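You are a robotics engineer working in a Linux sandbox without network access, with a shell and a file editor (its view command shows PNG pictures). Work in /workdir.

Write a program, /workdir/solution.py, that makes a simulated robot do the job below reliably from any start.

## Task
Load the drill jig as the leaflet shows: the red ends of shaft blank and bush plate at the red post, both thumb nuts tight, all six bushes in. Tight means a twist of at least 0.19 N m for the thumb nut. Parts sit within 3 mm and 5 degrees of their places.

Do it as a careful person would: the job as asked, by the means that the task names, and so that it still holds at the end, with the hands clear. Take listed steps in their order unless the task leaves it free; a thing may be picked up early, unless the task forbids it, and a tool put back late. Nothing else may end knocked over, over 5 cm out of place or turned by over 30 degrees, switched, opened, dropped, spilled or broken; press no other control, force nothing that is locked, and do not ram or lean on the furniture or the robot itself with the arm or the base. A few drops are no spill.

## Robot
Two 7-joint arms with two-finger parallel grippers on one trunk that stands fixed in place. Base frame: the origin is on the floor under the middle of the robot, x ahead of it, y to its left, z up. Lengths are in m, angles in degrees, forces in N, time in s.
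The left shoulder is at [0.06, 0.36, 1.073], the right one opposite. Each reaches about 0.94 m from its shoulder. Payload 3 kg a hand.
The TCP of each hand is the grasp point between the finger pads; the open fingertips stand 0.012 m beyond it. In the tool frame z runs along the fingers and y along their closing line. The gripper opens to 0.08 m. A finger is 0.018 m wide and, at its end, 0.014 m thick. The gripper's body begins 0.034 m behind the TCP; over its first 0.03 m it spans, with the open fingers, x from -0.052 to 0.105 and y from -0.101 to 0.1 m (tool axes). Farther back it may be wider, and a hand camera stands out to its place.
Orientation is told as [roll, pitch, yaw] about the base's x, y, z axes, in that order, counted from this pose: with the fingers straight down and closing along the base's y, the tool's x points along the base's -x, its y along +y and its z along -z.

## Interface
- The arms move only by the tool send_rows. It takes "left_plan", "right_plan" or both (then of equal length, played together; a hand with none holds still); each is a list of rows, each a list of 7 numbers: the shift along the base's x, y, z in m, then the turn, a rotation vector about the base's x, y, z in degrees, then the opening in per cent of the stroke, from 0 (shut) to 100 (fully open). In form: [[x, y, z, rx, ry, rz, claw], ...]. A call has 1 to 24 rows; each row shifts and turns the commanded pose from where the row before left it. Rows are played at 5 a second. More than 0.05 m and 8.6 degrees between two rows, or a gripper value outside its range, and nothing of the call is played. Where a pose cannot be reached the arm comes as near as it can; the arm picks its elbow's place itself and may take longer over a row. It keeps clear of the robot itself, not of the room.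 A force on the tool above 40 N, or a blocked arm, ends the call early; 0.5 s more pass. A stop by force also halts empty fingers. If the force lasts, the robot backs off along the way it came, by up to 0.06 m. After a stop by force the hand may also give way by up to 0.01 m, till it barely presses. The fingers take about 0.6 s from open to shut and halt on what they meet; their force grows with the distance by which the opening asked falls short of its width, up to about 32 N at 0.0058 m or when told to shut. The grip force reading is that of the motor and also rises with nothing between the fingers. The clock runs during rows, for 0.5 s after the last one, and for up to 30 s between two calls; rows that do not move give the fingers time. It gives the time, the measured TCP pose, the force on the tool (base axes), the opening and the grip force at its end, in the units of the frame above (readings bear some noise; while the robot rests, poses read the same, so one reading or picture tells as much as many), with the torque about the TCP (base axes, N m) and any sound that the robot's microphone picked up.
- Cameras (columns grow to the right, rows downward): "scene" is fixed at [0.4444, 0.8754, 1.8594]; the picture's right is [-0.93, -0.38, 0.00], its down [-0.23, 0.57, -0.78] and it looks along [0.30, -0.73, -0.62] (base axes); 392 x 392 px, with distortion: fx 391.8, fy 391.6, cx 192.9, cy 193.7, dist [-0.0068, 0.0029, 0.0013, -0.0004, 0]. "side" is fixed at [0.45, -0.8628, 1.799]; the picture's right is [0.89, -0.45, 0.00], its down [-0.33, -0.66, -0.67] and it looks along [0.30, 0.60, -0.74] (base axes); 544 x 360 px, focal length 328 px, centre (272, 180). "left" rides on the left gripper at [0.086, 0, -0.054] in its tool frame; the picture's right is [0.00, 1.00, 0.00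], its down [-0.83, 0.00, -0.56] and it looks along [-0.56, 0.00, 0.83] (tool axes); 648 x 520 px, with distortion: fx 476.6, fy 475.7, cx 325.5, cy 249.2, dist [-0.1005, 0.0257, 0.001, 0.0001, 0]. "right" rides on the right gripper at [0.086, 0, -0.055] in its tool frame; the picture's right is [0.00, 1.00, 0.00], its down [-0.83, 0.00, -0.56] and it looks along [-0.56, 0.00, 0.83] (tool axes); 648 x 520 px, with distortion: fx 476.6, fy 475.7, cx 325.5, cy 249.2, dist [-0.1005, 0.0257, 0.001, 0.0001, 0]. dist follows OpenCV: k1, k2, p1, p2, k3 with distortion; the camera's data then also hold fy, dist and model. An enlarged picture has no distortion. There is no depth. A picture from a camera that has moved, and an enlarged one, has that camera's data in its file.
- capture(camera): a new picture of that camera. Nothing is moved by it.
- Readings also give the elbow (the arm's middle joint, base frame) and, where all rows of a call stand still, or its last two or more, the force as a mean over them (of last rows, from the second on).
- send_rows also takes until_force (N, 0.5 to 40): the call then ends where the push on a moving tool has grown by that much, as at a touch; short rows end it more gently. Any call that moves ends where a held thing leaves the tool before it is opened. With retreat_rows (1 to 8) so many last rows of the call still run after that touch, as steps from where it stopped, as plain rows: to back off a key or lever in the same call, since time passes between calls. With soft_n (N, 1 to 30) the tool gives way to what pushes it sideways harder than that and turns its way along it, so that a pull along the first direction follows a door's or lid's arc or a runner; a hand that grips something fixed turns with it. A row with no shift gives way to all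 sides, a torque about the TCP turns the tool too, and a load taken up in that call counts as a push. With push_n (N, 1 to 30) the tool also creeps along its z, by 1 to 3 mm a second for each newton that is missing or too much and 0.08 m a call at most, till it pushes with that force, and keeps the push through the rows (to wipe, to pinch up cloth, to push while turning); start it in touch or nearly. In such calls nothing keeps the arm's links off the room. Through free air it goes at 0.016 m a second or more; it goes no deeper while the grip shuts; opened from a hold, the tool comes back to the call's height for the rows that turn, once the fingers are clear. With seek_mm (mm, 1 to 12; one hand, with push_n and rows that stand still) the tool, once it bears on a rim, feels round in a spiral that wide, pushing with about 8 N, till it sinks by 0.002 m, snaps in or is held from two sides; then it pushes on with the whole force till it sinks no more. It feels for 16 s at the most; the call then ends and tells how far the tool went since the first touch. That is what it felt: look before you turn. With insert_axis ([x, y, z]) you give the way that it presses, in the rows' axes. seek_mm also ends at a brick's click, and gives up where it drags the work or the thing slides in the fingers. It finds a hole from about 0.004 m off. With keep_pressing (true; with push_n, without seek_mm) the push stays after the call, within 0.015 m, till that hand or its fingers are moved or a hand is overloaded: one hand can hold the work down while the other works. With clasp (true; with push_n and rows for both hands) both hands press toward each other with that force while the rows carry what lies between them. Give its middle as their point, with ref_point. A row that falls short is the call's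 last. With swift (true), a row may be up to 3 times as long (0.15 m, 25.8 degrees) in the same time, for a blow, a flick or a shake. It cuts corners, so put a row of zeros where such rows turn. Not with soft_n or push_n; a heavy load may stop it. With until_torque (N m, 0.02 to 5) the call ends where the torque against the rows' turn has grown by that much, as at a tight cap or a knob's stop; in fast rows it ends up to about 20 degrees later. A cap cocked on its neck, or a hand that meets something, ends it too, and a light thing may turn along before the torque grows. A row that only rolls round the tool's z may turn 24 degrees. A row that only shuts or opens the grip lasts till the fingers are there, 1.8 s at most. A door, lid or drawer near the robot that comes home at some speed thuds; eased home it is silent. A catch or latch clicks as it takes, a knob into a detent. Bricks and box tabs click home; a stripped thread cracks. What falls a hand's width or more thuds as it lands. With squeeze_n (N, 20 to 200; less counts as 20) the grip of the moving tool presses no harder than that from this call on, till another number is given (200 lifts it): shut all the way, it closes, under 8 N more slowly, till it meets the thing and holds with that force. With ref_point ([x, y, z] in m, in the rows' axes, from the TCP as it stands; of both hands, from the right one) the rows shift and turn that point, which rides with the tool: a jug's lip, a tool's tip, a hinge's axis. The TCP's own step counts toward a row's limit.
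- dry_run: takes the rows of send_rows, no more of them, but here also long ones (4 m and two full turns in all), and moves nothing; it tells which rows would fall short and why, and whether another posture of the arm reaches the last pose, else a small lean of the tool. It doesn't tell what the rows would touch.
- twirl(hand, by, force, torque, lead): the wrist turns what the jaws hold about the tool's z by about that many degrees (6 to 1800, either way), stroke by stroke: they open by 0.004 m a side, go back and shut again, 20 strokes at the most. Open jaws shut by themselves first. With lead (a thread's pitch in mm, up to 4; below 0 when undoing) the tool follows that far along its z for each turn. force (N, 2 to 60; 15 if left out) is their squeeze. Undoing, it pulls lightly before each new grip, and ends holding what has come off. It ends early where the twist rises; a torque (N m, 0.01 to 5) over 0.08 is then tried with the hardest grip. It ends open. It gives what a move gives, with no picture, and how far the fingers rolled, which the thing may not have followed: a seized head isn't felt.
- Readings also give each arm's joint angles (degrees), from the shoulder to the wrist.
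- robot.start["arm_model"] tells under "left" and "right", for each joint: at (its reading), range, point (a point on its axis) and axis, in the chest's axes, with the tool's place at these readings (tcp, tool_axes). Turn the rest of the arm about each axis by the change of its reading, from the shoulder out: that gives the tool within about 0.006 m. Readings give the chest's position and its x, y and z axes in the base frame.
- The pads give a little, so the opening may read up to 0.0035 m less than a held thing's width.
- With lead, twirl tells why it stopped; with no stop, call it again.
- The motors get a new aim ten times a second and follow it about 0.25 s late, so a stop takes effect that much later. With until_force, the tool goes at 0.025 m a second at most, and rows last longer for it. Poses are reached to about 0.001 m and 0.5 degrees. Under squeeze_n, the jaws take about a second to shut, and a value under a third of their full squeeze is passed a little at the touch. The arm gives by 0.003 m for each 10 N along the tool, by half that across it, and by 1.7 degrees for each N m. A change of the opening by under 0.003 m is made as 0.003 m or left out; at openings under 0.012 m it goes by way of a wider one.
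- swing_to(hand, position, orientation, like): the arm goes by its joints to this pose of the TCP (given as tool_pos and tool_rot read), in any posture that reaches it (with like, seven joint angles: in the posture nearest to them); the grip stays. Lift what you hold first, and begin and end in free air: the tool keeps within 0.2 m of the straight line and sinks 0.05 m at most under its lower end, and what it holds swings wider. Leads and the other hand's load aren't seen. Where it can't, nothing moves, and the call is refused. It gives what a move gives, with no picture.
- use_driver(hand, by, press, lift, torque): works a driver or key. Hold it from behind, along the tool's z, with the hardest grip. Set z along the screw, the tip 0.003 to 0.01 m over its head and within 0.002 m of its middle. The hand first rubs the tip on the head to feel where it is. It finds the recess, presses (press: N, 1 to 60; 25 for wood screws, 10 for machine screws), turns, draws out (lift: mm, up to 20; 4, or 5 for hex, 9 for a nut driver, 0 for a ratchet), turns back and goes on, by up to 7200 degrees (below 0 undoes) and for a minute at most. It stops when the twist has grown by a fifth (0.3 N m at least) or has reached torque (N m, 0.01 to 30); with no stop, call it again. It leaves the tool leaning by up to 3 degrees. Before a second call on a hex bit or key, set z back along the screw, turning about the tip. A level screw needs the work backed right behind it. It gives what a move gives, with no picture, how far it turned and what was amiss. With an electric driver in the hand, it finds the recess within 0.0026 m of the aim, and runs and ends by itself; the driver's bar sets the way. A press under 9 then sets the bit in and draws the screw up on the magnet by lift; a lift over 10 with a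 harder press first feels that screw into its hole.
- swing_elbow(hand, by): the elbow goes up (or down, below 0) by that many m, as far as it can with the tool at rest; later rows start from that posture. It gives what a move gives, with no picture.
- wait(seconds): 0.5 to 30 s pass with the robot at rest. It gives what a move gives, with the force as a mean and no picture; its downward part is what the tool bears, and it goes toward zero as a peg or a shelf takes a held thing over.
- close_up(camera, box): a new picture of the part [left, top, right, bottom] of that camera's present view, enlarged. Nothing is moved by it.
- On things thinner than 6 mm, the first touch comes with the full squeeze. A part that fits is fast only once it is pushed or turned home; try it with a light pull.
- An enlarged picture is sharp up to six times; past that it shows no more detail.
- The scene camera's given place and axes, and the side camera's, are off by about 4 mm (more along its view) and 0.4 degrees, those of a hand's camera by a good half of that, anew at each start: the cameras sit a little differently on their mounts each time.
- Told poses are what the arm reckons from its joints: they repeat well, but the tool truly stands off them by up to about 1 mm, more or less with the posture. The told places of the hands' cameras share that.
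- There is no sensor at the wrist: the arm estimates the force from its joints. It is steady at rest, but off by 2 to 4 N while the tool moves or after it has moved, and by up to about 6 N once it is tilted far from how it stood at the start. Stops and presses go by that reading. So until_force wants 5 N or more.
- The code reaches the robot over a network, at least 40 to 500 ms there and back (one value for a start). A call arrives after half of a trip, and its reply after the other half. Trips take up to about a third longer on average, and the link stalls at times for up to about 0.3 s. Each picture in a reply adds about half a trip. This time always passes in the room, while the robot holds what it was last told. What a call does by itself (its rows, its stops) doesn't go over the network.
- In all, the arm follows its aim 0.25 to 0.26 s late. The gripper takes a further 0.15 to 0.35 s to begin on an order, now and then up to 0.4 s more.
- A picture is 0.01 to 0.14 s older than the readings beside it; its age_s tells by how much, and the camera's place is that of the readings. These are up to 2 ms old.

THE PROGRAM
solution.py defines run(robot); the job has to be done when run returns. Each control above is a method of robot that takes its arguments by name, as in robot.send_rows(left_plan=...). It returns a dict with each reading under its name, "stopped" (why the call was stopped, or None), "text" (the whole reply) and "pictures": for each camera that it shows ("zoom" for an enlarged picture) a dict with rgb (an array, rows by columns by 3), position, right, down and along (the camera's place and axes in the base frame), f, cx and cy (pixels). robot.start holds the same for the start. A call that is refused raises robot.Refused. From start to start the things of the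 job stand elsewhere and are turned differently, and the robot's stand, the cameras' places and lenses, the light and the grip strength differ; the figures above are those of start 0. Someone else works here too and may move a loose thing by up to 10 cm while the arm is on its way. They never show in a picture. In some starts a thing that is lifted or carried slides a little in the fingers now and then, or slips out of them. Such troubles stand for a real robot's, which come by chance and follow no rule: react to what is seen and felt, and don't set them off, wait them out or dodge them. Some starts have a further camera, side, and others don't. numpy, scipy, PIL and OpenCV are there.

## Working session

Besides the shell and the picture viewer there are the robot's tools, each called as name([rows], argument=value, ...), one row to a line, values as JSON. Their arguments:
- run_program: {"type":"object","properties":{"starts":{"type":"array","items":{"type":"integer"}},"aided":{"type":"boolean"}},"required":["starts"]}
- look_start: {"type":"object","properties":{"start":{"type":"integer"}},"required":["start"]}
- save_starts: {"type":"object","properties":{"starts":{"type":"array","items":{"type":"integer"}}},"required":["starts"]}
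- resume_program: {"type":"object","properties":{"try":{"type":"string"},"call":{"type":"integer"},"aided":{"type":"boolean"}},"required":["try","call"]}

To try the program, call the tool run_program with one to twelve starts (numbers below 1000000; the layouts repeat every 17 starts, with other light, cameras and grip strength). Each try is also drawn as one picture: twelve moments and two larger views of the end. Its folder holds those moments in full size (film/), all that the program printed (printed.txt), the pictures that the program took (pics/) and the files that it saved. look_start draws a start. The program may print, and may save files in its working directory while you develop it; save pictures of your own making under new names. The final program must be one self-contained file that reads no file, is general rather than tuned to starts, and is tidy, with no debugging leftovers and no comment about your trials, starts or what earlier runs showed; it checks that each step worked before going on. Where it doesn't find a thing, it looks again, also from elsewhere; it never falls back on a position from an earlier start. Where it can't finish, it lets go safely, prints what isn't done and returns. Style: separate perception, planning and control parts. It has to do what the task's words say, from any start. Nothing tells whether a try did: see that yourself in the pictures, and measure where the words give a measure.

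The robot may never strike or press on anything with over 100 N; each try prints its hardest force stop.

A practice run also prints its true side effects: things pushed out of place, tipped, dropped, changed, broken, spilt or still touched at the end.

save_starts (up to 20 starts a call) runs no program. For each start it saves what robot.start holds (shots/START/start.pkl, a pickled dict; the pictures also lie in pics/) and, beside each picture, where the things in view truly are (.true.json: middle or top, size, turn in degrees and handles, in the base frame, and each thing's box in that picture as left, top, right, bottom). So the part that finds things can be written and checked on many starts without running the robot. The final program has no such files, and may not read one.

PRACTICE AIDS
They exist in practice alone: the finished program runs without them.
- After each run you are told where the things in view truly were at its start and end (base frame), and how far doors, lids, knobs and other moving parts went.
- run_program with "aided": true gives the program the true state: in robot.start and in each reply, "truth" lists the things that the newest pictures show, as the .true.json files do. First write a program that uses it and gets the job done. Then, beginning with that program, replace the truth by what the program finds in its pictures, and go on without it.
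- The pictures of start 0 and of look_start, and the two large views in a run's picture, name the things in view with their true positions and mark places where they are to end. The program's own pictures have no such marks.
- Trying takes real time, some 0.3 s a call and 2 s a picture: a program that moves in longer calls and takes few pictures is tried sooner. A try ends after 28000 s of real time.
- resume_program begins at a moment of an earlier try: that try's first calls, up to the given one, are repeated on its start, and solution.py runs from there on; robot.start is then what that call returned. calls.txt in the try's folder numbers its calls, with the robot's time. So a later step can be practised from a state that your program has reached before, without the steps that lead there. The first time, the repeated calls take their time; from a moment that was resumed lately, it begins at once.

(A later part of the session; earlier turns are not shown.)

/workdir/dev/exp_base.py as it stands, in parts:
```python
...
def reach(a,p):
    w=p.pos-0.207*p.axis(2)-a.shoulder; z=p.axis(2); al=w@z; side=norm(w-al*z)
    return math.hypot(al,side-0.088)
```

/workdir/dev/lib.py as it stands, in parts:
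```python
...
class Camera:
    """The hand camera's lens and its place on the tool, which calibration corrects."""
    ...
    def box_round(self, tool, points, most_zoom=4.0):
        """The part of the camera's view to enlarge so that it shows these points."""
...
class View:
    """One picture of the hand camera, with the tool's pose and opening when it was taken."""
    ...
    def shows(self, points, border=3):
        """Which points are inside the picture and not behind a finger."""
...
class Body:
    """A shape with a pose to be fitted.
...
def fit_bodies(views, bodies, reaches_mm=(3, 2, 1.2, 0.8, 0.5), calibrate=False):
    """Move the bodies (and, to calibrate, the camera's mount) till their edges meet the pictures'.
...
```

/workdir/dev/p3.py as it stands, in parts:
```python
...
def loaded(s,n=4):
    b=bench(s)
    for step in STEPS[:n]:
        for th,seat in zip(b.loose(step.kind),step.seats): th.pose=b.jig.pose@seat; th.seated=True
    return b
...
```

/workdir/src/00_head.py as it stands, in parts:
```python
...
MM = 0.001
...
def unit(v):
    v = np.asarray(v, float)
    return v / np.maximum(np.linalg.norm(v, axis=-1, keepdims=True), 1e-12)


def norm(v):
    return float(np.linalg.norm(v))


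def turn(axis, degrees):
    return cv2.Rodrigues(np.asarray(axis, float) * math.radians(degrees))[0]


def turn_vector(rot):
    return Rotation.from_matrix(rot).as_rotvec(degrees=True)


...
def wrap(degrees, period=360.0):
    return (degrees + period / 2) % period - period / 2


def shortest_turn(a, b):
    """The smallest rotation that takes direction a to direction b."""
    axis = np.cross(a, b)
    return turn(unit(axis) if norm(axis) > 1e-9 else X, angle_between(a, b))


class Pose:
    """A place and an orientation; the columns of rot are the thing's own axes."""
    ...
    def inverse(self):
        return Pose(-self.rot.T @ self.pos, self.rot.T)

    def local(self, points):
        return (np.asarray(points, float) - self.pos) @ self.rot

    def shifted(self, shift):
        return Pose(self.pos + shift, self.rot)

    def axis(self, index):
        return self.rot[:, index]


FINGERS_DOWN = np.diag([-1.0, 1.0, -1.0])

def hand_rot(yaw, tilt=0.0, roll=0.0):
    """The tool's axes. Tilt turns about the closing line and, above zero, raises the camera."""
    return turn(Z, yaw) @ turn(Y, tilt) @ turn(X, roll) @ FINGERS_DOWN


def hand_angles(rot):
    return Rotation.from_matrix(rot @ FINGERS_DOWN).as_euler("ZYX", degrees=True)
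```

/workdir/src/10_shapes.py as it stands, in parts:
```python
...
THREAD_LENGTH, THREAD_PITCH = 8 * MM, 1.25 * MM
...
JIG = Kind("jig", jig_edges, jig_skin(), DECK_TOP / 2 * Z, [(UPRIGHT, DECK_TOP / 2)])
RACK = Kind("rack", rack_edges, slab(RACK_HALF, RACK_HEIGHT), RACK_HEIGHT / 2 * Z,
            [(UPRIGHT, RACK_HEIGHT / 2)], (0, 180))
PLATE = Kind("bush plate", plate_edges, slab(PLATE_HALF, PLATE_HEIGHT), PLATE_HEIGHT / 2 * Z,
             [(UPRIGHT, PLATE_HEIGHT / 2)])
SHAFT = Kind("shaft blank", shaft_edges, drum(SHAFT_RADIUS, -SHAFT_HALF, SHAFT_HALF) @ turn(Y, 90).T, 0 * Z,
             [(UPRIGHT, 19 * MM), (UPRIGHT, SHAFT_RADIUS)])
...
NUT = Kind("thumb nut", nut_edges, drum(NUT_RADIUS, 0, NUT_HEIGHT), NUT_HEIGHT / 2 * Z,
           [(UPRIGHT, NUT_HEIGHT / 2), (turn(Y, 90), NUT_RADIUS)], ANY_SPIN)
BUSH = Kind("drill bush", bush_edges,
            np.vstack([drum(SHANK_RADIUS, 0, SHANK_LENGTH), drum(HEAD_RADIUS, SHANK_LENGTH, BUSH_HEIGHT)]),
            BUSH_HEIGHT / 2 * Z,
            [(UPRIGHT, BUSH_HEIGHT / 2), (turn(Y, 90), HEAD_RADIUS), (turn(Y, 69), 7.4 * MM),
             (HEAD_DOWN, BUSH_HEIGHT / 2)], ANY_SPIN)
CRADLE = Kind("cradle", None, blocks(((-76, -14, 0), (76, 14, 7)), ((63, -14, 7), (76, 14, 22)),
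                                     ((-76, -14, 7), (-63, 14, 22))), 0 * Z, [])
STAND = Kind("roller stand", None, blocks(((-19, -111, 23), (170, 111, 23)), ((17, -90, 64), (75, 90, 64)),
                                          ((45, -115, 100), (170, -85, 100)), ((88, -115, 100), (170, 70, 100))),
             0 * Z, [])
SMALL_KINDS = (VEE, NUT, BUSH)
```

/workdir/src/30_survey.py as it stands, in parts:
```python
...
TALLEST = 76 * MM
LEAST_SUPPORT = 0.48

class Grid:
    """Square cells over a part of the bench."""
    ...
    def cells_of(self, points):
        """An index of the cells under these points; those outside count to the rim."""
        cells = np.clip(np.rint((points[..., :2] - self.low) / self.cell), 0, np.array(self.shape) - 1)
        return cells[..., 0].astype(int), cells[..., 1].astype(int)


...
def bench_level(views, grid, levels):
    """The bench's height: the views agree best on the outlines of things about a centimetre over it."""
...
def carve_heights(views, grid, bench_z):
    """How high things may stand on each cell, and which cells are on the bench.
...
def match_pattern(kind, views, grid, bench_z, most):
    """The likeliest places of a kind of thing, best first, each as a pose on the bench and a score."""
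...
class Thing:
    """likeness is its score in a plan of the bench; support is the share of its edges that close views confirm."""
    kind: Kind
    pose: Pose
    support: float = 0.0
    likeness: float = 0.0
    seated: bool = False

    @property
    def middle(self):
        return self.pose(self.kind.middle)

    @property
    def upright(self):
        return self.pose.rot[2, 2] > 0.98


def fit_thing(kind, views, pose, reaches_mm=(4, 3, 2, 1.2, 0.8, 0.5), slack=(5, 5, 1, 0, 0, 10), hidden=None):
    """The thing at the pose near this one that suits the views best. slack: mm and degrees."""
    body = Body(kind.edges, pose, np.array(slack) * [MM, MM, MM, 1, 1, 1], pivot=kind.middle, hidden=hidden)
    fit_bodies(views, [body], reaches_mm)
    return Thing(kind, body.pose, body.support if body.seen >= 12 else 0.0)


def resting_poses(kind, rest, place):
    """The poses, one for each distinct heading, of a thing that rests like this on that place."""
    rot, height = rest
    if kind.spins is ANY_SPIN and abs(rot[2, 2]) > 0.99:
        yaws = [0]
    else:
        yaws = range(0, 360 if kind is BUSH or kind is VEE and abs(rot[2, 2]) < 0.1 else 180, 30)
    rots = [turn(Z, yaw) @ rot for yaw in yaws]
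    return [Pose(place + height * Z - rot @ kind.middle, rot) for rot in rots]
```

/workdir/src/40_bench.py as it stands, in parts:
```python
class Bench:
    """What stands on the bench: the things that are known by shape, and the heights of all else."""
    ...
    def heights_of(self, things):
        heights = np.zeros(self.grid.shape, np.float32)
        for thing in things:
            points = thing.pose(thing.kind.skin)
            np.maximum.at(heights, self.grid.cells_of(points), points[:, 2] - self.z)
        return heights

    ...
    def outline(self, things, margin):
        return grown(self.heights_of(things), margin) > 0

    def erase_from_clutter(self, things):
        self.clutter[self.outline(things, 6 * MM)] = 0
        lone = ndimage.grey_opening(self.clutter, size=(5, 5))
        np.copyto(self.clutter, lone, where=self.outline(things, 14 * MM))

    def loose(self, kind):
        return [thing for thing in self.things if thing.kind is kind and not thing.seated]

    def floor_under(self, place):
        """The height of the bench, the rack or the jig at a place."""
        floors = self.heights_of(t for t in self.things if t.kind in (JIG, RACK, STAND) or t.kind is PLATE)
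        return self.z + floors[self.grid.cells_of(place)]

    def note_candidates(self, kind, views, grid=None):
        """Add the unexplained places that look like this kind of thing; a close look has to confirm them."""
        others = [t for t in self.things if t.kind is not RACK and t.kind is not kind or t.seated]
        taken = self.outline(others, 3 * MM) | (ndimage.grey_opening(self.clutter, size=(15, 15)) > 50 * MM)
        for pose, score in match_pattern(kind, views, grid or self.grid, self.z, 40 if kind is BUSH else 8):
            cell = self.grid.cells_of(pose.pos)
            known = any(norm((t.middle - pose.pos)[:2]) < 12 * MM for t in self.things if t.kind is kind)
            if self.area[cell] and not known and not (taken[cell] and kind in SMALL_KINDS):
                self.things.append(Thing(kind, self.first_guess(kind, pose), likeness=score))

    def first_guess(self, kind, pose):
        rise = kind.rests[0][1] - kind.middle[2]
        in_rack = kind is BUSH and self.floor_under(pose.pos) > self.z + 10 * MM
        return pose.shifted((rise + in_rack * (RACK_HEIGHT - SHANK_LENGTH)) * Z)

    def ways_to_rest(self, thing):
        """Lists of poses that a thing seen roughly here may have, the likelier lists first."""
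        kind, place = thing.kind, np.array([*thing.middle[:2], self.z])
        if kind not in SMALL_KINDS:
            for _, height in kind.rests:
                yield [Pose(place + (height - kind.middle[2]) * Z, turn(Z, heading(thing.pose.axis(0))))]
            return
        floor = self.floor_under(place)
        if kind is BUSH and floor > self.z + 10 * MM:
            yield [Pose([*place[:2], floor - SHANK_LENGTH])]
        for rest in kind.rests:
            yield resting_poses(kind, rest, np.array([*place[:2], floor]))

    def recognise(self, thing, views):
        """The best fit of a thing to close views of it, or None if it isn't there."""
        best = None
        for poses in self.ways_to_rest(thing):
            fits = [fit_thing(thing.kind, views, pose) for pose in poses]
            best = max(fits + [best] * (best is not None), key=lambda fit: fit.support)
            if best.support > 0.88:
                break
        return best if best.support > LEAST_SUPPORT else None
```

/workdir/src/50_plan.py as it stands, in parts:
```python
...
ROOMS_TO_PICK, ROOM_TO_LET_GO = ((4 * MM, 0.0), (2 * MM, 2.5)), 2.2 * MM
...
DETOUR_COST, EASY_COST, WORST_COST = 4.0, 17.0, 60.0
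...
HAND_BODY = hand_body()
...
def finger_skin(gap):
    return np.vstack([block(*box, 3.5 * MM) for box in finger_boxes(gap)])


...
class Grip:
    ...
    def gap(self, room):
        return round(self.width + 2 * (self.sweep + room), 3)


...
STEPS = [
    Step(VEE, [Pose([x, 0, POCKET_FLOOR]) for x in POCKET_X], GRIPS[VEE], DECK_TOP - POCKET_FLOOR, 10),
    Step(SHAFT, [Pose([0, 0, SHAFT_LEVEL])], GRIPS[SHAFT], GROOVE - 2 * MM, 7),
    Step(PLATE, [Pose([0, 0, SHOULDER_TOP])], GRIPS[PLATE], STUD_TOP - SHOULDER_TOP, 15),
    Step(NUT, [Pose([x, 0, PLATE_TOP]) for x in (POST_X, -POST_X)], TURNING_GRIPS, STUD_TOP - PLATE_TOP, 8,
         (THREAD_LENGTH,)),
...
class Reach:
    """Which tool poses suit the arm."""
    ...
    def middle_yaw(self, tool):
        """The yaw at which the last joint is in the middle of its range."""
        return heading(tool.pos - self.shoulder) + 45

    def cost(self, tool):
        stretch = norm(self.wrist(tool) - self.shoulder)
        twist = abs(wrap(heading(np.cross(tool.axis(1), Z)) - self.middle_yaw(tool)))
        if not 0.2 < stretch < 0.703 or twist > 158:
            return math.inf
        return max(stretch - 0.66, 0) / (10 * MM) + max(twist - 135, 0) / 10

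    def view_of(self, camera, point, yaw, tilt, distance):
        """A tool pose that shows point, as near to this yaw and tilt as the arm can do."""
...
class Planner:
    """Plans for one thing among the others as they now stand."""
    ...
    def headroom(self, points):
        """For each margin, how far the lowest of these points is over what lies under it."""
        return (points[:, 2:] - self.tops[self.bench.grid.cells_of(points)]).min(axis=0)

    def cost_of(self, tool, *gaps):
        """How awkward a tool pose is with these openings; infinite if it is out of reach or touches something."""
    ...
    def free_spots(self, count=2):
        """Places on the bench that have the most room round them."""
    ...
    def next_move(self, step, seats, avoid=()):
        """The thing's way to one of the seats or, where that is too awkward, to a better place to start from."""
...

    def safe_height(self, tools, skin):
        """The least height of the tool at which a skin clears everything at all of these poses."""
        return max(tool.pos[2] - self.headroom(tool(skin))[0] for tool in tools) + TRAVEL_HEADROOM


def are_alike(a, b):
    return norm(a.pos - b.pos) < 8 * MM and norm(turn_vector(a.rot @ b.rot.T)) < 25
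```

```bash
cd /workdir && cat > src/60_arm.py <<'EOF'
# ======================================================================================
# Control: the arm
# ======================================================================================

STROKE = 80 * MM
ROW_TIME, MOST_ROWS = 0.2, 24
STILL = [0.0] * 6


class Arm:
    """One arm: its last readings, the pose it was last told, and straight moves from there."""

    def __init__(self, robot, side):
        self.robot, self.side = robot, side
        self.take_over(robot.start)
        self.opening = min(self.gap, STROKE)
        shoulder = np.array(robot.start["chest position"]) + robot.start["arm_model"][side]["point"][0]
        self.reach = Reach(shoulder)

    def read(self, reply):
        rot = Rotation.from_euler("xyz", reply[self.side + "_tool_rot"], degrees=True).as_matrix()
        self.pose = Pose(reply[self.side + "_tool_pos"], rot @ FINGERS_DOWN)
        self.gap = reply[self.side + "_finger_gap"]
        self.joints = np.array(reply[self.side + "_joint angles"])
        self.stopped, self.text = reply["stopped"], reply["text"]

    def take_over(self, reply):
        """After a call that moved the arm by itself, go on from where it now stands."""
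        self.read(reply)
        self.aim = self.pose

    def is_at(self, goal, within=1.5 * MM, degrees=0.8):
        return norm(self.pose.pos - goal.pos) < within and angle_apart(self.pose, goal) < degrees

    def rows_to(self, goals, speed, turn_speed):
        """Rows through the goal poses, easing in and out of each leg."""
        rows, at = [], self.aim
        for goal in goals:
            start, swing = at, norm(self.reach.angles(goal) - self.reach.angles(at))
            count = max(1, math.ceil(max(norm(goal.pos - at.pos) / speed, swing / turn_speed) / ROW_TIME))
            pace = np.ones(count) if count < 2 else np.array([0.3, 0.7] + [1] * (count - 2) + [0.7, 0.3])
            for to in self.reach.between(start, goal, np.cumsum(pace) / pace.sum()):
                rows.append([*(to.pos - at.pos), *turn_vector(to.rot @ at.rot.T)])
                at = to
        return rows

    def play(self, rows, **options):
        """Play rows; False if the robot ended them early."""
        claw = float(np.clip(100 * self.opening / STROKE, 0, 100))
        for part in np.array_split(np.array(rows, float), math.ceil(len(rows) / MOST_ROWS)):
            options[self.side + "_plan"] = [[*row, claw] for row in part.tolist()]
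            self.read(self.robot.send_rows(**options))
            if self.stopped:
                self.aim = self.pose
                return False
        return True

    def move(self, *goals, speed=0.2, turn_speed=38.0, **options):
        """Go through the goal poses; False if stopped on the way."""
        done = self.play(self.rows_to(goals, speed, turn_speed) + [STILL], **options)
        self.aim = goals[-1] if done and self.is_at(goals[-1]) else self.pose
        return done

    def settle_at(self, goal, within=0.4 * MM, degrees=0.25, tries=4):
        """Go to a goal close by, and work off what the joints' friction leaves."""
        if not self.is_at(goal) and not self.move(goal, speed=0.05):
            return False
        for _ in range(tries):
            if self.is_at(goal, within, degrees):
                break
            shift, spin = goal.pos - self.pose.pos, turn_vector(goal.rot @ self.pose.rot.T)
            gain = 1.0 if norm(shift) > 1.5 * MM else 0.7
            if not self.play([[*(gain * shift), *(gain * spin)], STILL]):
                return False
        self.aim = goal
        return True

    def set_gap(self, gap):
        self.opening = gap
        self.play([STILL] * 3)

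    def feel_down(self, goal, force, speed=0.02):
        """Go to a goal below; False if something was met before."""
        return self.move(goal, speed=speed, until_force=force)

    def seek_hole(self, push):
        self.play([STILL] * 3, push_n=push, seek_mm=4, insert_axis=[0, 0, -1])
        self.aim = self.pose

    def twist(self, degrees, step, **options):
        """Turn about the vertical; gives how far it went."""
        before, count = self.reach.angles(self.pose)[0], math.ceil(abs(degrees) / step)
        self.play([[0, 0, 0, 0, 0, degrees / count]] * count, **options)
        self.aim = self.pose
        return self.reach.angles(self.pose)[0] - before

    def twirl(self, degrees, torque, lead):
        """Screw on what the fingers stand round; True if the twist rose to that torque."""
        self.take_over(self.robot.twirl(hand=self.side, by=degrees, force=40, torque=torque, lead=lead / MM))
        self.opening = self.gap
        return "torque asked" in self.text

    def raise_elbow(self):
        """Bring the elbow back over the wrist if it has drifted aside."""
        if abs(self.joints[2]) > 30:
            self.read(self.robot.swing_elbow(hand=self.side, by=0.2))


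EOF
cat > src/70_hand.py <<'EOF'
# ======================================================================================
# Control: the working hand
# ======================================================================================

HOVER = 45 * MM
TOUCH_FORCE = 8.0
TWIRL_TORQUE, PROOF_TORQUE = 0.3, 0.25


class Setback(Exception):
    """An attempt has failed; the job may try again."""


class Lost(Setback):
    """A thing is not where it was thought to be."""


@dataclass(eq=False)
class Load:
    """What the hand holds: the thing, its pose in the tool's axes, and the opening that it gave."""
    thing: Thing
    transfer: Transfer
    hold: Pose
    gap: float


class Hand:
    """The right hand: it goes about among the things on the bench, looks at them, takes and sets them."""

    def __init__(self, robot):
        self.robot, self.arm = robot, Arm(robot, "right")
        self.camera = Camera(robot.capture(camera="right")["pictures"]["right"], self.arm.pose)
        self.bench, self.load = None, None

    def planner(self, thing=None):
        return Planner(self.bench, self.arm.reach, thing)

    # ---- going about and looking

    def look(self, points=None):
        """A view from where the hand stands, enlarged round the points if there are any."""
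        if points is None:
            picture = self.robot.capture(camera="right")["pictures"]["right"]
        else:
            box = self.camera.box_round(self.arm.pose, points)
            picture = self.robot.close_up(camera="right", box=box)["pictures"]["zoom"]
        return View(picture, self.camera, self.arm.pose.pos, self.arm.gap)

    def look_round(self, kind, pose, room=12 * MM):
        """A view of a thing that should be about here."""
        size = np.abs(kind.skin - kind.middle).max() + room
        return self.look(pose(kind.middle) + size * np.vstack([np.eye(3), -np.eye(3)]) if size < 0.1 else None)

    def height_to_travel(self, goal):
        if self.bench is None:
            return 0.0
        skins = [HAND_BODY, finger_skin(round(self.arm.gap, 3)), finger_skin(round(self.arm.opening, 3))]
        if self.load:
            skins.append(self.load.hold(self.load.thing.kind.skin[::5]))
        path = self.arm.reach.between(self.arm.aim, goal, np.linspace(0, 1, 50))
        return self.planner(self.load and self.load.thing).safe_height(path, np.vstack(skins))

    def travel(self, goal):
        """Go to a pose in free air, up and over whatever stands between."""
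        arm = self.arm
        for _ in range(3):
            height = self.height_to_travel(goal)
            legs = [pose.shifted((height - pose.pos[2]) * Z) for pose in (arm.aim, goal) if pose.pos[2] < height]
            if arm.aim.pos[2] < height <= goal.pos[2] or goal.pos[2] >= height:
                legs = legs[:1]
            arrived = arm.move(*legs, goal, speed=0.12 if self.load else 0.2)
            self.check_load()
            if not arrived:
                raise Setback("the hand met something on its way")
            if arm.is_at(goal):
                return
        raise Setback("the arm can't reach there")

    def go_to_see(self, point, yaw, tilt, distance):
        pose = self.arm.reach.view_of(self.camera, point, yaw, tilt, distance)
        if pose is None:
            raise Setback("the arm can't reach a place to look from")
        self.travel(pose)

    def rise(self, height=HOVER):
        self.arm.move(self.arm.aim.shifted(height * Z), speed=0.06)
        self.check_load()

    def views_of(self, kind, pose, yaw=0.0):
        """Close views of a thing, from above and aslant."""
        if kind in SMALL_KINDS:
            spots = [(kind.middle, 34), (kind.middle, 0)]
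        else:
            spots = [(kind.middle + 0.08 * X, 25), (kind.middle - 0.08 * X, 5)]
        views = []
        for point, tilt in spots:
            self.go_to_see(pose(point), yaw, tilt, 0.2)
            views.append(self.look_round(kind, pose, 16 * MM))
        return views

    # ---- taking

    def take(self, thing, transfer):
        """Grip a thing as planned, checking on the way down that it is still there."""
        arm, kind, grip = self.arm, thing.kind, transfer.grip
        hidden = self.bench.hidden_by_others(thing)
        arm.opening = grip.gap(transfer.room)
        self.travel(transfer.pick.shifted(HOVER * Z))
        views = [self.look_round(kind, transfer.source)]
        seen = fit_thing(kind, views, transfer.source, slack=(3, 3, 0.4, 0, 0, 4), hidden=hidden)
        if seen.support < LEAST_SUPPORT:
            raise Lost(f"the {kind.name} is no longer there")
        thing.pose = seen.pose
        if norm((seen.middle - transfer.source(kind.middle))[:2]) > 3 * MM or angle_apart(seen.pose, transfer.source) > 6:
            raise Setback(f"the {kind.name} has shifted")
        pick = seen.pose @ grip.tool
        reached = arm.feel_down(pick.shifted(20 * MM * Z), TOUCH_FORCE) and arm.settle_at(pick.shifted(20 * MM * Z))
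        if not (reached and arm.feel_down(pick, TOUCH_FORCE) or arm.pose.pos[2] < pick.pos[2] + 1.5 * MM):
            raise Setback(f"the hand met something over the {kind.name}")
        views.append(self.look_round(kind, seen.pose))
        seen = fit_thing(kind, views, seen.pose, (2, 1.2, 0.8, 0.5), (1.5, 1.5, 1, 0, 0, 2), hidden)
        if grip.firm and fit_thing(kind, views[1:], seen.pose, (0.8,), (0.3,) * 6, hidden).support < LEAST_HELD_SUPPORT:
            raise Lost(f"the {kind.name} is not between the fingers")
        arm.set_gap(0.0)
        if not grip.width - (3 if grip.firm else 12) * MM < arm.gap < grip.width + 2.5 * MM:
            arm.set_gap(grip.gap(transfer.room))
            raise Lost(f"the fingers didn't close on the {kind.name}")
        hold = arm.pose.inverse() @ seen.pose
        self.load = Load(thing, transfer, between_pads(hold, grip) if grip.firm else hold, arm.gap)
        self.rise(30 * MM)

    def check_load(self):
        load = self.load
        if load and self.arm.gap < load.gap - (2.5 if load.transfer.grip.firm else 9) * MM:
            load.thing.pose, self.load = self.arm.pose @ load.hold, None
            raise Lost(f"the {load.thing.kind.name} slipped out of the fingers")

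    def check_hold(self, view):
        """Correct the load's pose in the hand by what the view shows."""
        load = self.load
        hold = fit_held(load.thing.kind, view, load.hold)
        if hold is None:
            raise Setback(f"the {load.thing.kind.name} has slid too far in the fingers")
        load.hold = hold

    # ---- setting down

    def let_go(self):
        load, self.load = self.load, None
        load.thing.pose = self.arm.pose @ load.hold
        self.arm.set_gap(load.transfer.grip.gap(ROOM_TO_LET_GO))

    def set_down(self, target):
        """Stand the load on the bench and leave it."""
        thing, goal = self.load.thing, target @ self.load.hold.inverse()
        self.travel(goal.shifted(20 * MM * Z))
        self.arm.feel_down(goal.shifted(-0.5 * MM * Z), 6.0, 0.012)
        self.let_go()
        thing.pose = target
        self.rise()

    def insert(self, step):
        """Bring the load into its seat, and keep hold of it. Gives the seat's pose as seen from there."""
        arm, load = self.arm, self.load
        target, short = load.transfer.target, load.transfer.short
        for _ in range(3):
            over = (target @ load.hold.inverse()).shifted((step.entry + 15 * MM) * Z)
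            if arm.is_at(over, 20 * MM, 10):
                arm.move(over, speed=0.05)
            else:
                self.travel(over)
            self.check_load()
            view = self.look()
            self.check_hold(view)
            seen_target = self.bench.correction(view, load) @ target
            goal = (seen_target @ load.hold.inverse()).shifted(short * Z)
            if self.planner(load.thing).touches(goal, load.gap):
                raise Setback(f"the {step.kind.name} can't go in as it is held")
            arm.settle_at(goal.shifted((step.entry - short + 3 * MM) * Z))
            arm.feel_down(goal.shifted(-1.5 * MM * Z), min(step.push, 12), 0.01)
            if arm.pose.pos[2] > goal.pos[2] + 1.5 * MM:
                self.check_load()
                arm.seek_hole(step.push)
            self.check_load()
            if arm.pose.pos[2] < goal.pos[2] + 2 * MM:
                return seen_target
            self.rise(max(over.pos[2] - arm.pose.pos[2], 0))
        raise Setback(f"the {step.kind.name} doesn't go in")

    def screw_down(self, seat):
        """Run the held nut down its stud and tighten it; leaves the fingers open round it."""
        arm, load = self.arm, self.load
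        self.load = None
        tight = False
        for _ in range(6):
            if arm.twirl(1500, TWIRL_TORQUE, THREAD_PITCH):
                tight = self.prove_tight(seat, load)
            if tight:
                break
            self.centre_on(seat, arm.pose.pos[2], arm.reach.angles(arm.pose)[0])
        load.thing.pose = seat
        arm.set_gap(load.transfer.grip.gap(5 * MM))
        return tight

    def centre_on(self, seat, height, yaw):
        self.arm.settle_at(Pose([*seat.pos[:2], height], hand_rot(yaw)))

    def prove_tight(self, seat, load):
        """Twist with the hardest grip till the fingers slip; then the nut has to stop two short twists."""
        arm, grip = self.arm, load.transfer.grip
        stops = []
        for degrees, options in ((-100, {}), (-24, {"until_torque": PROOF_TORQUE}), (-24, {"until_torque": PROOF_TORQUE})):
            arm.set_gap(grip.gap(5 * MM))
            height = max(arm.pose.pos[2], seat(grip.tool.pos)[2])
            self.centre_on(seat, height, arm.reach.middle_yaw(arm.pose))
            arm.opening = 0.0
            arm.play([STILL] * 3, squeeze_n=200)
            stops.append(abs(arm.twist(degrees, 2 if options else 5, **options)) < 13)
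        arm.set_gap(grip.gap(5 * MM))
        return all(stops[1:])


EOF
cat > src/80_job.py <<'EOF'
# ======================================================================================
# The job
# ======================================================================================

BENCH_HEIGHT = 0.8
PARKED_LEFT = Pose([0.38, 0.45, 1.2], hand_rot(0))
OVERVIEWS = ((0.58, -0.27), (0.62, -0.08), (0.62, -0.46), (0.74, -0.27), (0.46, -0.2))
# Views of the bench round the jig: the place looked at, from the jig's middle; yaw, tilt and distance.
SURVEY = ((-0.04, -0.22, 0, 22, 0.32), (-0.04, -0.10, 90, 5, 0.26), (-0.02, -0.20, 180, 10, 0.30),
          (-0.05, 0.0, 180, 34, 0.30), (0.0, 0.24, 180, 18, 0.30), (-0.04, 0.07, 90, 10, 0.24),
          (-0.04, 0.06, 0, 0, 0.26), (-0.03, 0.26, 0, 0, 0.30), (-0.04, 0.31, -65, 25, 0.30),
          (-0.04, 0.20, -65, 34, 0.30), (-0.04, -0.08, -85, 5, 0.24))
SPARE_ATTEMPTS = 7


class Job:
    def __init__(self, robot):
        self.robot, self.hand = robot, Hand(robot)
        self.open_seats = {step.kind: list(step.seats) for step in STEPS}
        self.surveys = 0

    @property
    def bench(self):
        return self.hand.bench

    # ---- finding the things

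    def find_jig(self):
        grid = Grid((0.3, -0.7), (1.0, 0.2), 3 * MM)
        for x, y in OVERVIEWS:
            self.hand.go_to_see(np.array([x, y, BENCH_HEIGHT]), 0, 22, 0.52)
            found = match_pattern(JIG, [self.hand.look()], grid, BENCH_HEIGHT, 1)
            if found and found[0][1] > 0.82:
                return found[0][0]
        raise Setback("the jig is not to be seen")

    def survey_views(self, jig_place):
        """Views all round the jig; each further survey looks from somewhere else."""
        shift = np.array([math.sin(2.4 * self.surveys), math.sin(1.3 * self.surveys)]) * 0.025
        more_yaw, self.surveys = 20 * math.sin(4.0 * self.surveys), self.surveys + 1
        self.hand.arm.opening, views = STROKE, []
        for dx, dy, yaw, tilt, distance in SURVEY:
            self.hand.go_to_see(jig_place + [*(shift + (dx, dy)), 10 * MM], yaw + more_yaw, tilt, distance)
            views.append(self.hand.look())
        return views

    def survey(self):
        """Map the bench, and find each part that isn't known yet."""
        if self.bench is None:
            rough = self.find_jig()
            views = self.survey_views(rough.pos)
            self.hand.bench = locate_jig(views, rough)
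            if self.bench is None:
                raise Setback("the jig can't be measured")
        else:
            views = self.survey_views(self.bench.jig.pose.pos)
        self.bench.remap(views)
        for kind, seats in self.open_seats.items():
            for candidate in self.bench.candidates(kind, views):
                if len(self.bench.loose(kind)) >= len(seats):
                    break
                self.examine(candidate, views)

    def examine(self, candidate, wide_views=()):
        """Look closely at a place where a thing may lie, and note the thing if it does."""
        kind, bench = candidate.kind, self.bench
        if any(norm((thing.middle - candidate.middle)[:2]) < 10 * MM for thing in bench.loose(kind)):
            return
        views = self.hand.views_of(kind, candidate.pose) if kind in SMALL_KINDS or not wide_views else wide_views
        thing = bench.recognise(candidate, views)
        if thing:
            bench.add(thing)

    def next_thing(self, kind, failures):
        """The loose thing of this kind to go on with: one that lies on its side first, a troublesome one last."""
        for _ in range(2):
            if len(self.bench.loose(kind)) >= len(self.open_seats[kind]):
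                break
            self.survey()
        loose = self.bench.loose(kind)
        if not loose:
            raise Setback(f"no {kind.name} is to be seen")
        return min(loose, key=lambda thing: (sum(norm(thing.middle - pose.pos) < 25 * MM for pose in failures),
                                             thing.upright, -thing.middle[2]))

    # ---- the steps

    def seat_one(self, step, thing, transfer):
        hand = self.hand
        seat = hand.insert(step)
        if step.kind is NUT:
            tight = hand.screw_down(seat)
        else:
            hand.let_go()
        hand.rise()
        if not is_seated(thing, [hand.look_round(step.kind, seat)], seat, self.bench):
            if not is_seated(thing, hand.views_of(step.kind, seat), seat, self.bench):
                raise Lost(f"the {step.kind.name} doesn't sit in its place")
        if step.kind is NUT and not tight:
            raise Setback("the nut isn't tight")
        thing.pose, thing.seated = transfer.target, True
        self.open_seats[step.kind].remove(transfer.seat)

    def do_step(self, step):
        """Fill the step's seats; False if that can't be done."""
        seats, failures = self.open_seats[step.kind], []
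        for _ in range(2 * len(seats) + SPARE_ATTEMPTS):
            if not seats:
                break
            thing = transfer = None
            try:
                thing = self.next_thing(step.kind, failures)
                transfer = self.hand.planner(thing).next_move(step, seats, failures)
                if transfer is None:
                    failures.append(Pose(thing.middle))
                    raise Lost(f"the hand has no room at the {step.kind.name}")
                self.hand.take(thing, transfer)
                if transfer.seat is None:
                    self.hand.set_down(transfer.target)
                    self.bench.things.remove(thing)
                    self.examine(thing)
                else:
                    self.seat_one(step, thing, transfer)
                self.hand.arm.raise_elbow()
            except Setback as setback:
                print(f"{step.kind.name}: {setback}")
                if transfer and not isinstance(setback, Lost):
                    failures.append(transfer.pick)
                self.recover(thing, setback)
        return not seats

    def recover(self, thing, setback):
        """Get the hand free and empty, and look again where the thing is."""
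        hand = self.hand
        try:
            hand.rise(25 * MM)
            if hand.load:
                hand.set_down(hand.planner(thing).place_for(hand.load))
            if thing in self.bench.things:
                self.bench.things.remove(thing)
                self.examine(thing)
        except Setback as further:
            print(f"while recovering: {further}")

    def clear_off(self):
        hand = self.hand
        if hand.load:
            hand.arm.feel_down(hand.arm.pose.shifted(-0.2 * Z), 6.0)
            hand.let_go()
        hand.arm.move(hand.arm.aim.shifted(max(BENCH_HEIGHT + 0.28 - hand.arm.aim.pos[2], 0) * Z))

    def run(self):
        try:
            Arm(self.robot, "left").move(PARKED_LEFT)
            self.survey()
            for step in STEPS:
                if not self.do_step(step):
                    break
        except (Setback, self.robot.Refused) as trouble:
            print(f"Stopped: {trouble}")
        self.clear_off()
        left = [f"{len(seats)} x {kind.name}" for kind, seats in self.open_seats.items() if seats]
        print("Not done: " + ", ".join(left) if left else "The jig is loaded.")


def run(robot):
    Job(robot).run()
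EOF
python3 - <<'EOF'
p='src/00_head.py'; s=open(p).read()
s=s.replace('''FINGERS_DOWN = ''','''def angle_apart(a, b):
    return norm(turn_vector(a.rot @ b.rot.T))


FINGERS_DOWN = ''')
open(p,'w').write(s)
p='src/50_plan.py'; s=open(p).read()
s=s.replace("norm(turn_vector(a.rot @ b.rot.T)) < 25","angle_apart(a, b) < 25")
s=s.replace('''    def cost(self, tool):''','''    def angles(self, tool):
        """The tool's yaw, tilt and roll; of the yaws a full turn apart, the one that the last joint can give."""
        angles, middle = hand_angles(tool.rot), self.middle_yaw(tool)
        angles[0] = middle + wrap(angles[0] - middle)
        return angles

    def between(self, start, goal, shares):
        first, last = self.angles(start), self.angles(goal)
        return [Pose(start.pos + share * (goal.pos - start.pos), hand_rot(*(first + share * (last - first))))
                for share in shares]

    def cost(self, tool):''')
s=s.replace('''    def safe_height(self''','''    def touches(self, tool, gap):
        skin = np.vstack([finger_skin(round(gap, 3)), HAND_BODY])
        return self.reach.cost(tool) == math.inf or self.headroom(tool(skin))[-1] < -2 * MM

    def place_for(self, load):
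        """Where to put down a load that can't go in: on a free spot, or else where it came from."""
        source, kind = load.transfer.source, self.thing.kind
        places = []
        if kind in SMALL_KINDS:
            lowest = source(kind.skin)[:, 2].min()
            for spot, yaw in product(self.free_spots(), range(0, 360, 30)):
                pose = Pose(spot + (source.pos[2] - lowest) * Z, turn(Z, yaw) @ source.rot)
                places.append((self.cost_of((pose @ load.hold.inverse()).shifted(2 * MM * Z), 0.04), pose))
        return min(places + [(WORST_COST, source)], key=lambda place: place[0])[1]

    def safe_height(self''')
s=s.replace('''def are_alike(''','''def between_pads(hold, grip):
    """A thing's pose in the tool's axes once the pads have centred it and turned it to lie flat on them."""
    closing = hold.rot @ grip.tool.axis(1)
    touch = grip.tool(8 * MM * Z)
    rot = shortest_turn(closing, Y) @ hold.rot
    return Pose(hold(touch) * [1, 0, 1] - rot @ touch, rot)


def are_alike(''')
open(p,'w').write(s)
p='src/30_survey.py'; s=open(p).read()
s=s.replace("LEAST_SUPPORT = 0.48","LEAST_SUPPORT, LEAST_HELD_SUPPORT = 0.48, 0.35")
s=s.replace('''    """likeness is its score in a plan of the bench; support is the share of its edges that close views confirm."""''','''    """support is the share of its edges that the views of it confirm."""''')
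s=s.replace("    likeness: float = 0.0\n","")
s=s.replace('''def resting_poses(''','''def fit_held(kind, view, hold):
    """A held thing's pose in the tool's axes, if it is near this one; it may have slid or swivelled on the pads."""
    tool, fits = view.tool, []
    slack = np.array([1 * MM, 0.3 * MM, 1.5 * MM, 0.3, 3, 0.3])
    for drop, swivel in ((0, 0), (3, 0), (0, 7), (0, -7), (3, 7), (3, -7), (6, 0)):
        start = (tool @ Pose(0 * Z, turn(Y, swivel)) @ hold).shifted(-drop * MM * Z)
        body = Body(kind.edges, start, slack, tool.rot, hold.local(6 * MM * Z))
        fit_bodies([view], [body], (2, 1.2, 0.8, 0.5))
        fits.append((body.support - 0.1 * bool(fits), tool.inverse() @ body.pose))
        if fits[0][0] > 0.8:
            break
    support, pose = max(fits, key=lambda fit: fit[0])
    return pose if support > LEAST_HELD_SUPPORT else None


def resting_poses(''')
open(p,'w').write(s)

p='src/40_bench.py'; s=open(p).read()
a=s.index('    def erase_from_clutter'); b=s.index('    def first_guess')
s=s[:a]+'''    def loose(self, kind):
        return [thing for thing in self.things if thing.kind is kind and not thing.seated]

    def add(self, thing):
        """Know a thing by its shape from now on, and no longer as clutter."""
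        self.things.append(thing)
        self.clutter[self.outline([thing], 6 * MM)] = 0
        lone = ndimage.grey_opening(self.clutter, size=(5, 5))
        np.copyto(self.clutter, lone, where=self.outline([thing], 14 * MM))
        if thing.kind is SHAFT and abs(thing.middle[2] - self.z - SHAFT.rests[0][1]) < 3 * MM:
            self.add(Thing(CRADLE, Pose([*thing.middle[:2], self.z], thing.pose.rot)))

    def remap(self, views):
        """Take the heights and the bench's furniture from new views, and keep the known parts."""
        known = [thing for thing in self.things if thing.kind not in (RACK, STAND, CRADLE)]
        self.clutter, self.area = carve_heights(views, self.grid, self.z)
        self.things = []
        for pose, _ in match_pattern(STAND, views, self.grid, self.z, 1):
            self.add(Thing(STAND, pose))
        for pose, _ in match_pattern(RACK, views, self.grid, self.z, 1):
            self.add(fit_thing(RACK, views, pose))
        for thing in known:
            self.add(thing)

    def floor_under(self, place):
        """The height of the bench, or of the flat thing that lies on it, at a place."""
        floors = self.heights_of(thing for thing in self.things if thing.kind in (JIG, RACK, STAND, PLATE))
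        return self.z + floors[self.grid.cells_of(place)]

    def hidden_by_others(self, thing=None):
        """A test of which points the other known things hide from an eye."""
        tops = self.z + self.heights_of(other for other in self.things if other is not thing)

        def hidden(eye, points):
            rays = points[:, None] + unit(eye - points)[:, None] * np.arange(2, 90, 2)[:, None] * MM
            return np.any(tops[self.grid.cells_of(rays)] > rays[..., 2], axis=1)
        return hidden

    def candidates(self, kind, views):
        """The unexplained places that look like this kind of thing, the likeliest first."""
        taken = self.outline([thing for thing in self.things if thing.kind is not RACK], 3 * MM)
        taken |= ndimage.grey_opening(self.clutter, size=(15, 15)) > 50 * MM
        for pose, _ in match_pattern(kind, views, self.grid, self.z, 40 if kind is BUSH else 8):
            cell = self.grid.cells_of(pose.pos)
            if self.area[cell] and not (taken[cell] and kind in SMALL_KINDS):
                yield Thing(kind, self.first_guess(kind, pose))

'''+s[b:]
s=s.replace('''        best = None
        for poses in self.ways_to_rest(thing):
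            fits = [fit_thing(thing.kind, views, pose) for pose in poses]''','''        best, hidden = None, self.hidden_by_others(thing)
        for poses in self.ways_to_rest(thing):
            fits = [fit_thing(thing.kind, views, pose, hidden=hidden) for pose in poses]''')
s=s.rstrip()+'''

    def correction(self, view, load):
        """The small shift that takes the jig to where this view shows it: the arm errs with its posture."""
        plates = [thing for thing in self.things if thing.kind is PLATE and thing.seated]
        base = plates[0] if plates else self.jig
        hidden = self.hidden_by_others(base) if not plates else None
        seen = fit_thing(base.kind, [view], base.pose, (2, 1.2, 0.8, 0.5), (0.7, 0.7, 0.5, 0, 0, 0.15), hidden)
        return seen.pose @ base.pose.inverse() if seen.support > 0.3 else Pose(0 * Z)


def locate_jig(views, rough):
    """Measure the jig and the bench's level, and calibrate the camera on the way. None if that fails."""
    grid = Grid(rough.pos - [0.1, 0.16, 0], rough.pos + [0.06, 0.16, 0])
    z = bench_level(views, grid, rough.pos[2] + np.arange(-24, 25, 3) * MM)
    grid, slack = Grid(rough.pos - [0.26, 0.3, 0], rough.pos + [0.12, 0.3, 0]), [10 * MM] * 3 + [0, 0, 3]
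    bodies = [Body(kind.edges, pose, slack) for kind in (JIG, PLATE) for pose, _ in match_pattern(kind, views, grid, z, 1)]
    if not bodies or bodies[0].edges is not JIG.edges:
        return None
    jig, guess = bodies[0], bodies[0].pose
    fit_bodies(views, bodies, (6, 5, 4, 3, 2, 1.2, 0.8, 0.5), calibrate=True)
    starts = [jig.pose] + [Pose([*guess.pos[:2], jig.pose.pos[2]], turn(Z, yaw) @ guess.rot) for yaw in (-2, 0, 2)]
    jig.pose = max((fit_thing(JIG, views, pose) for pose in starts), key=lambda fit: fit.support).pose
    fit_bodies(views, bodies, (2, 1.2, 0.8, 0.5), calibrate=True)
    return Bench(Thing(JIG, jig.pose, seated=True), jig.pose.pos[2]) if jig.support > 0.4 else None


def is_seated(thing, views, seat, bench):
    """Whether the views show the thing well within the tolerance of this seat."""
    fit = fit_thing(thing.kind, views, seat, (2, 1.2, 0.8, 0.5), (0.6, 0.6, 1.5, 1, 1, 1), bench.hidden_by_others(thing))
    return fit.support > 0.42 and norm(fit.middle - seat(thing.kind.middle)) < 2 * MM and angle_apart(fit.pose, seat) < 3


'''
open(p,'w').write(s)
EOF
grep -n "z0\|0.6" src/40_bench.py | head; head -22 src/40_bench.py
```

```text
128:    fit = fit_thing(thing.kind, views, seat, (2, 1.2, 0.8, 0.5), (0.6, 0.6, 1.5, 1, 1, 1), bench.hidden_by_others(thing))


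class Bench:
    """What stands on the bench: the things that are known by shape, and the heights of all else."""

    def __init__(self, jig, z):
        self.jig, self.z = jig, z
        self.grid = Grid(jig.middle - [0.28, 0.44, 0], jig.middle + [0.24, 0.5, 0])
        self.things = [jig]
        self.clutter = np.zeros(self.grid.shape, np.float32)
        self.area = np.ones(self.grid.shape, bool)

    def heights_of(self, things):
        heights = np.zeros(self.grid.shape, np.float32)
        for thing in things:
            points = thing.pose(thing.kind.skin)
            np.maximum.at(heights, self.grid.cells_of(points), points[:, 2] - self.z)
        return heights

    def heights(self, without=None):
        return np.maximum(self.clutter, self.heights_of(t for t in self.things if t is not without))
```

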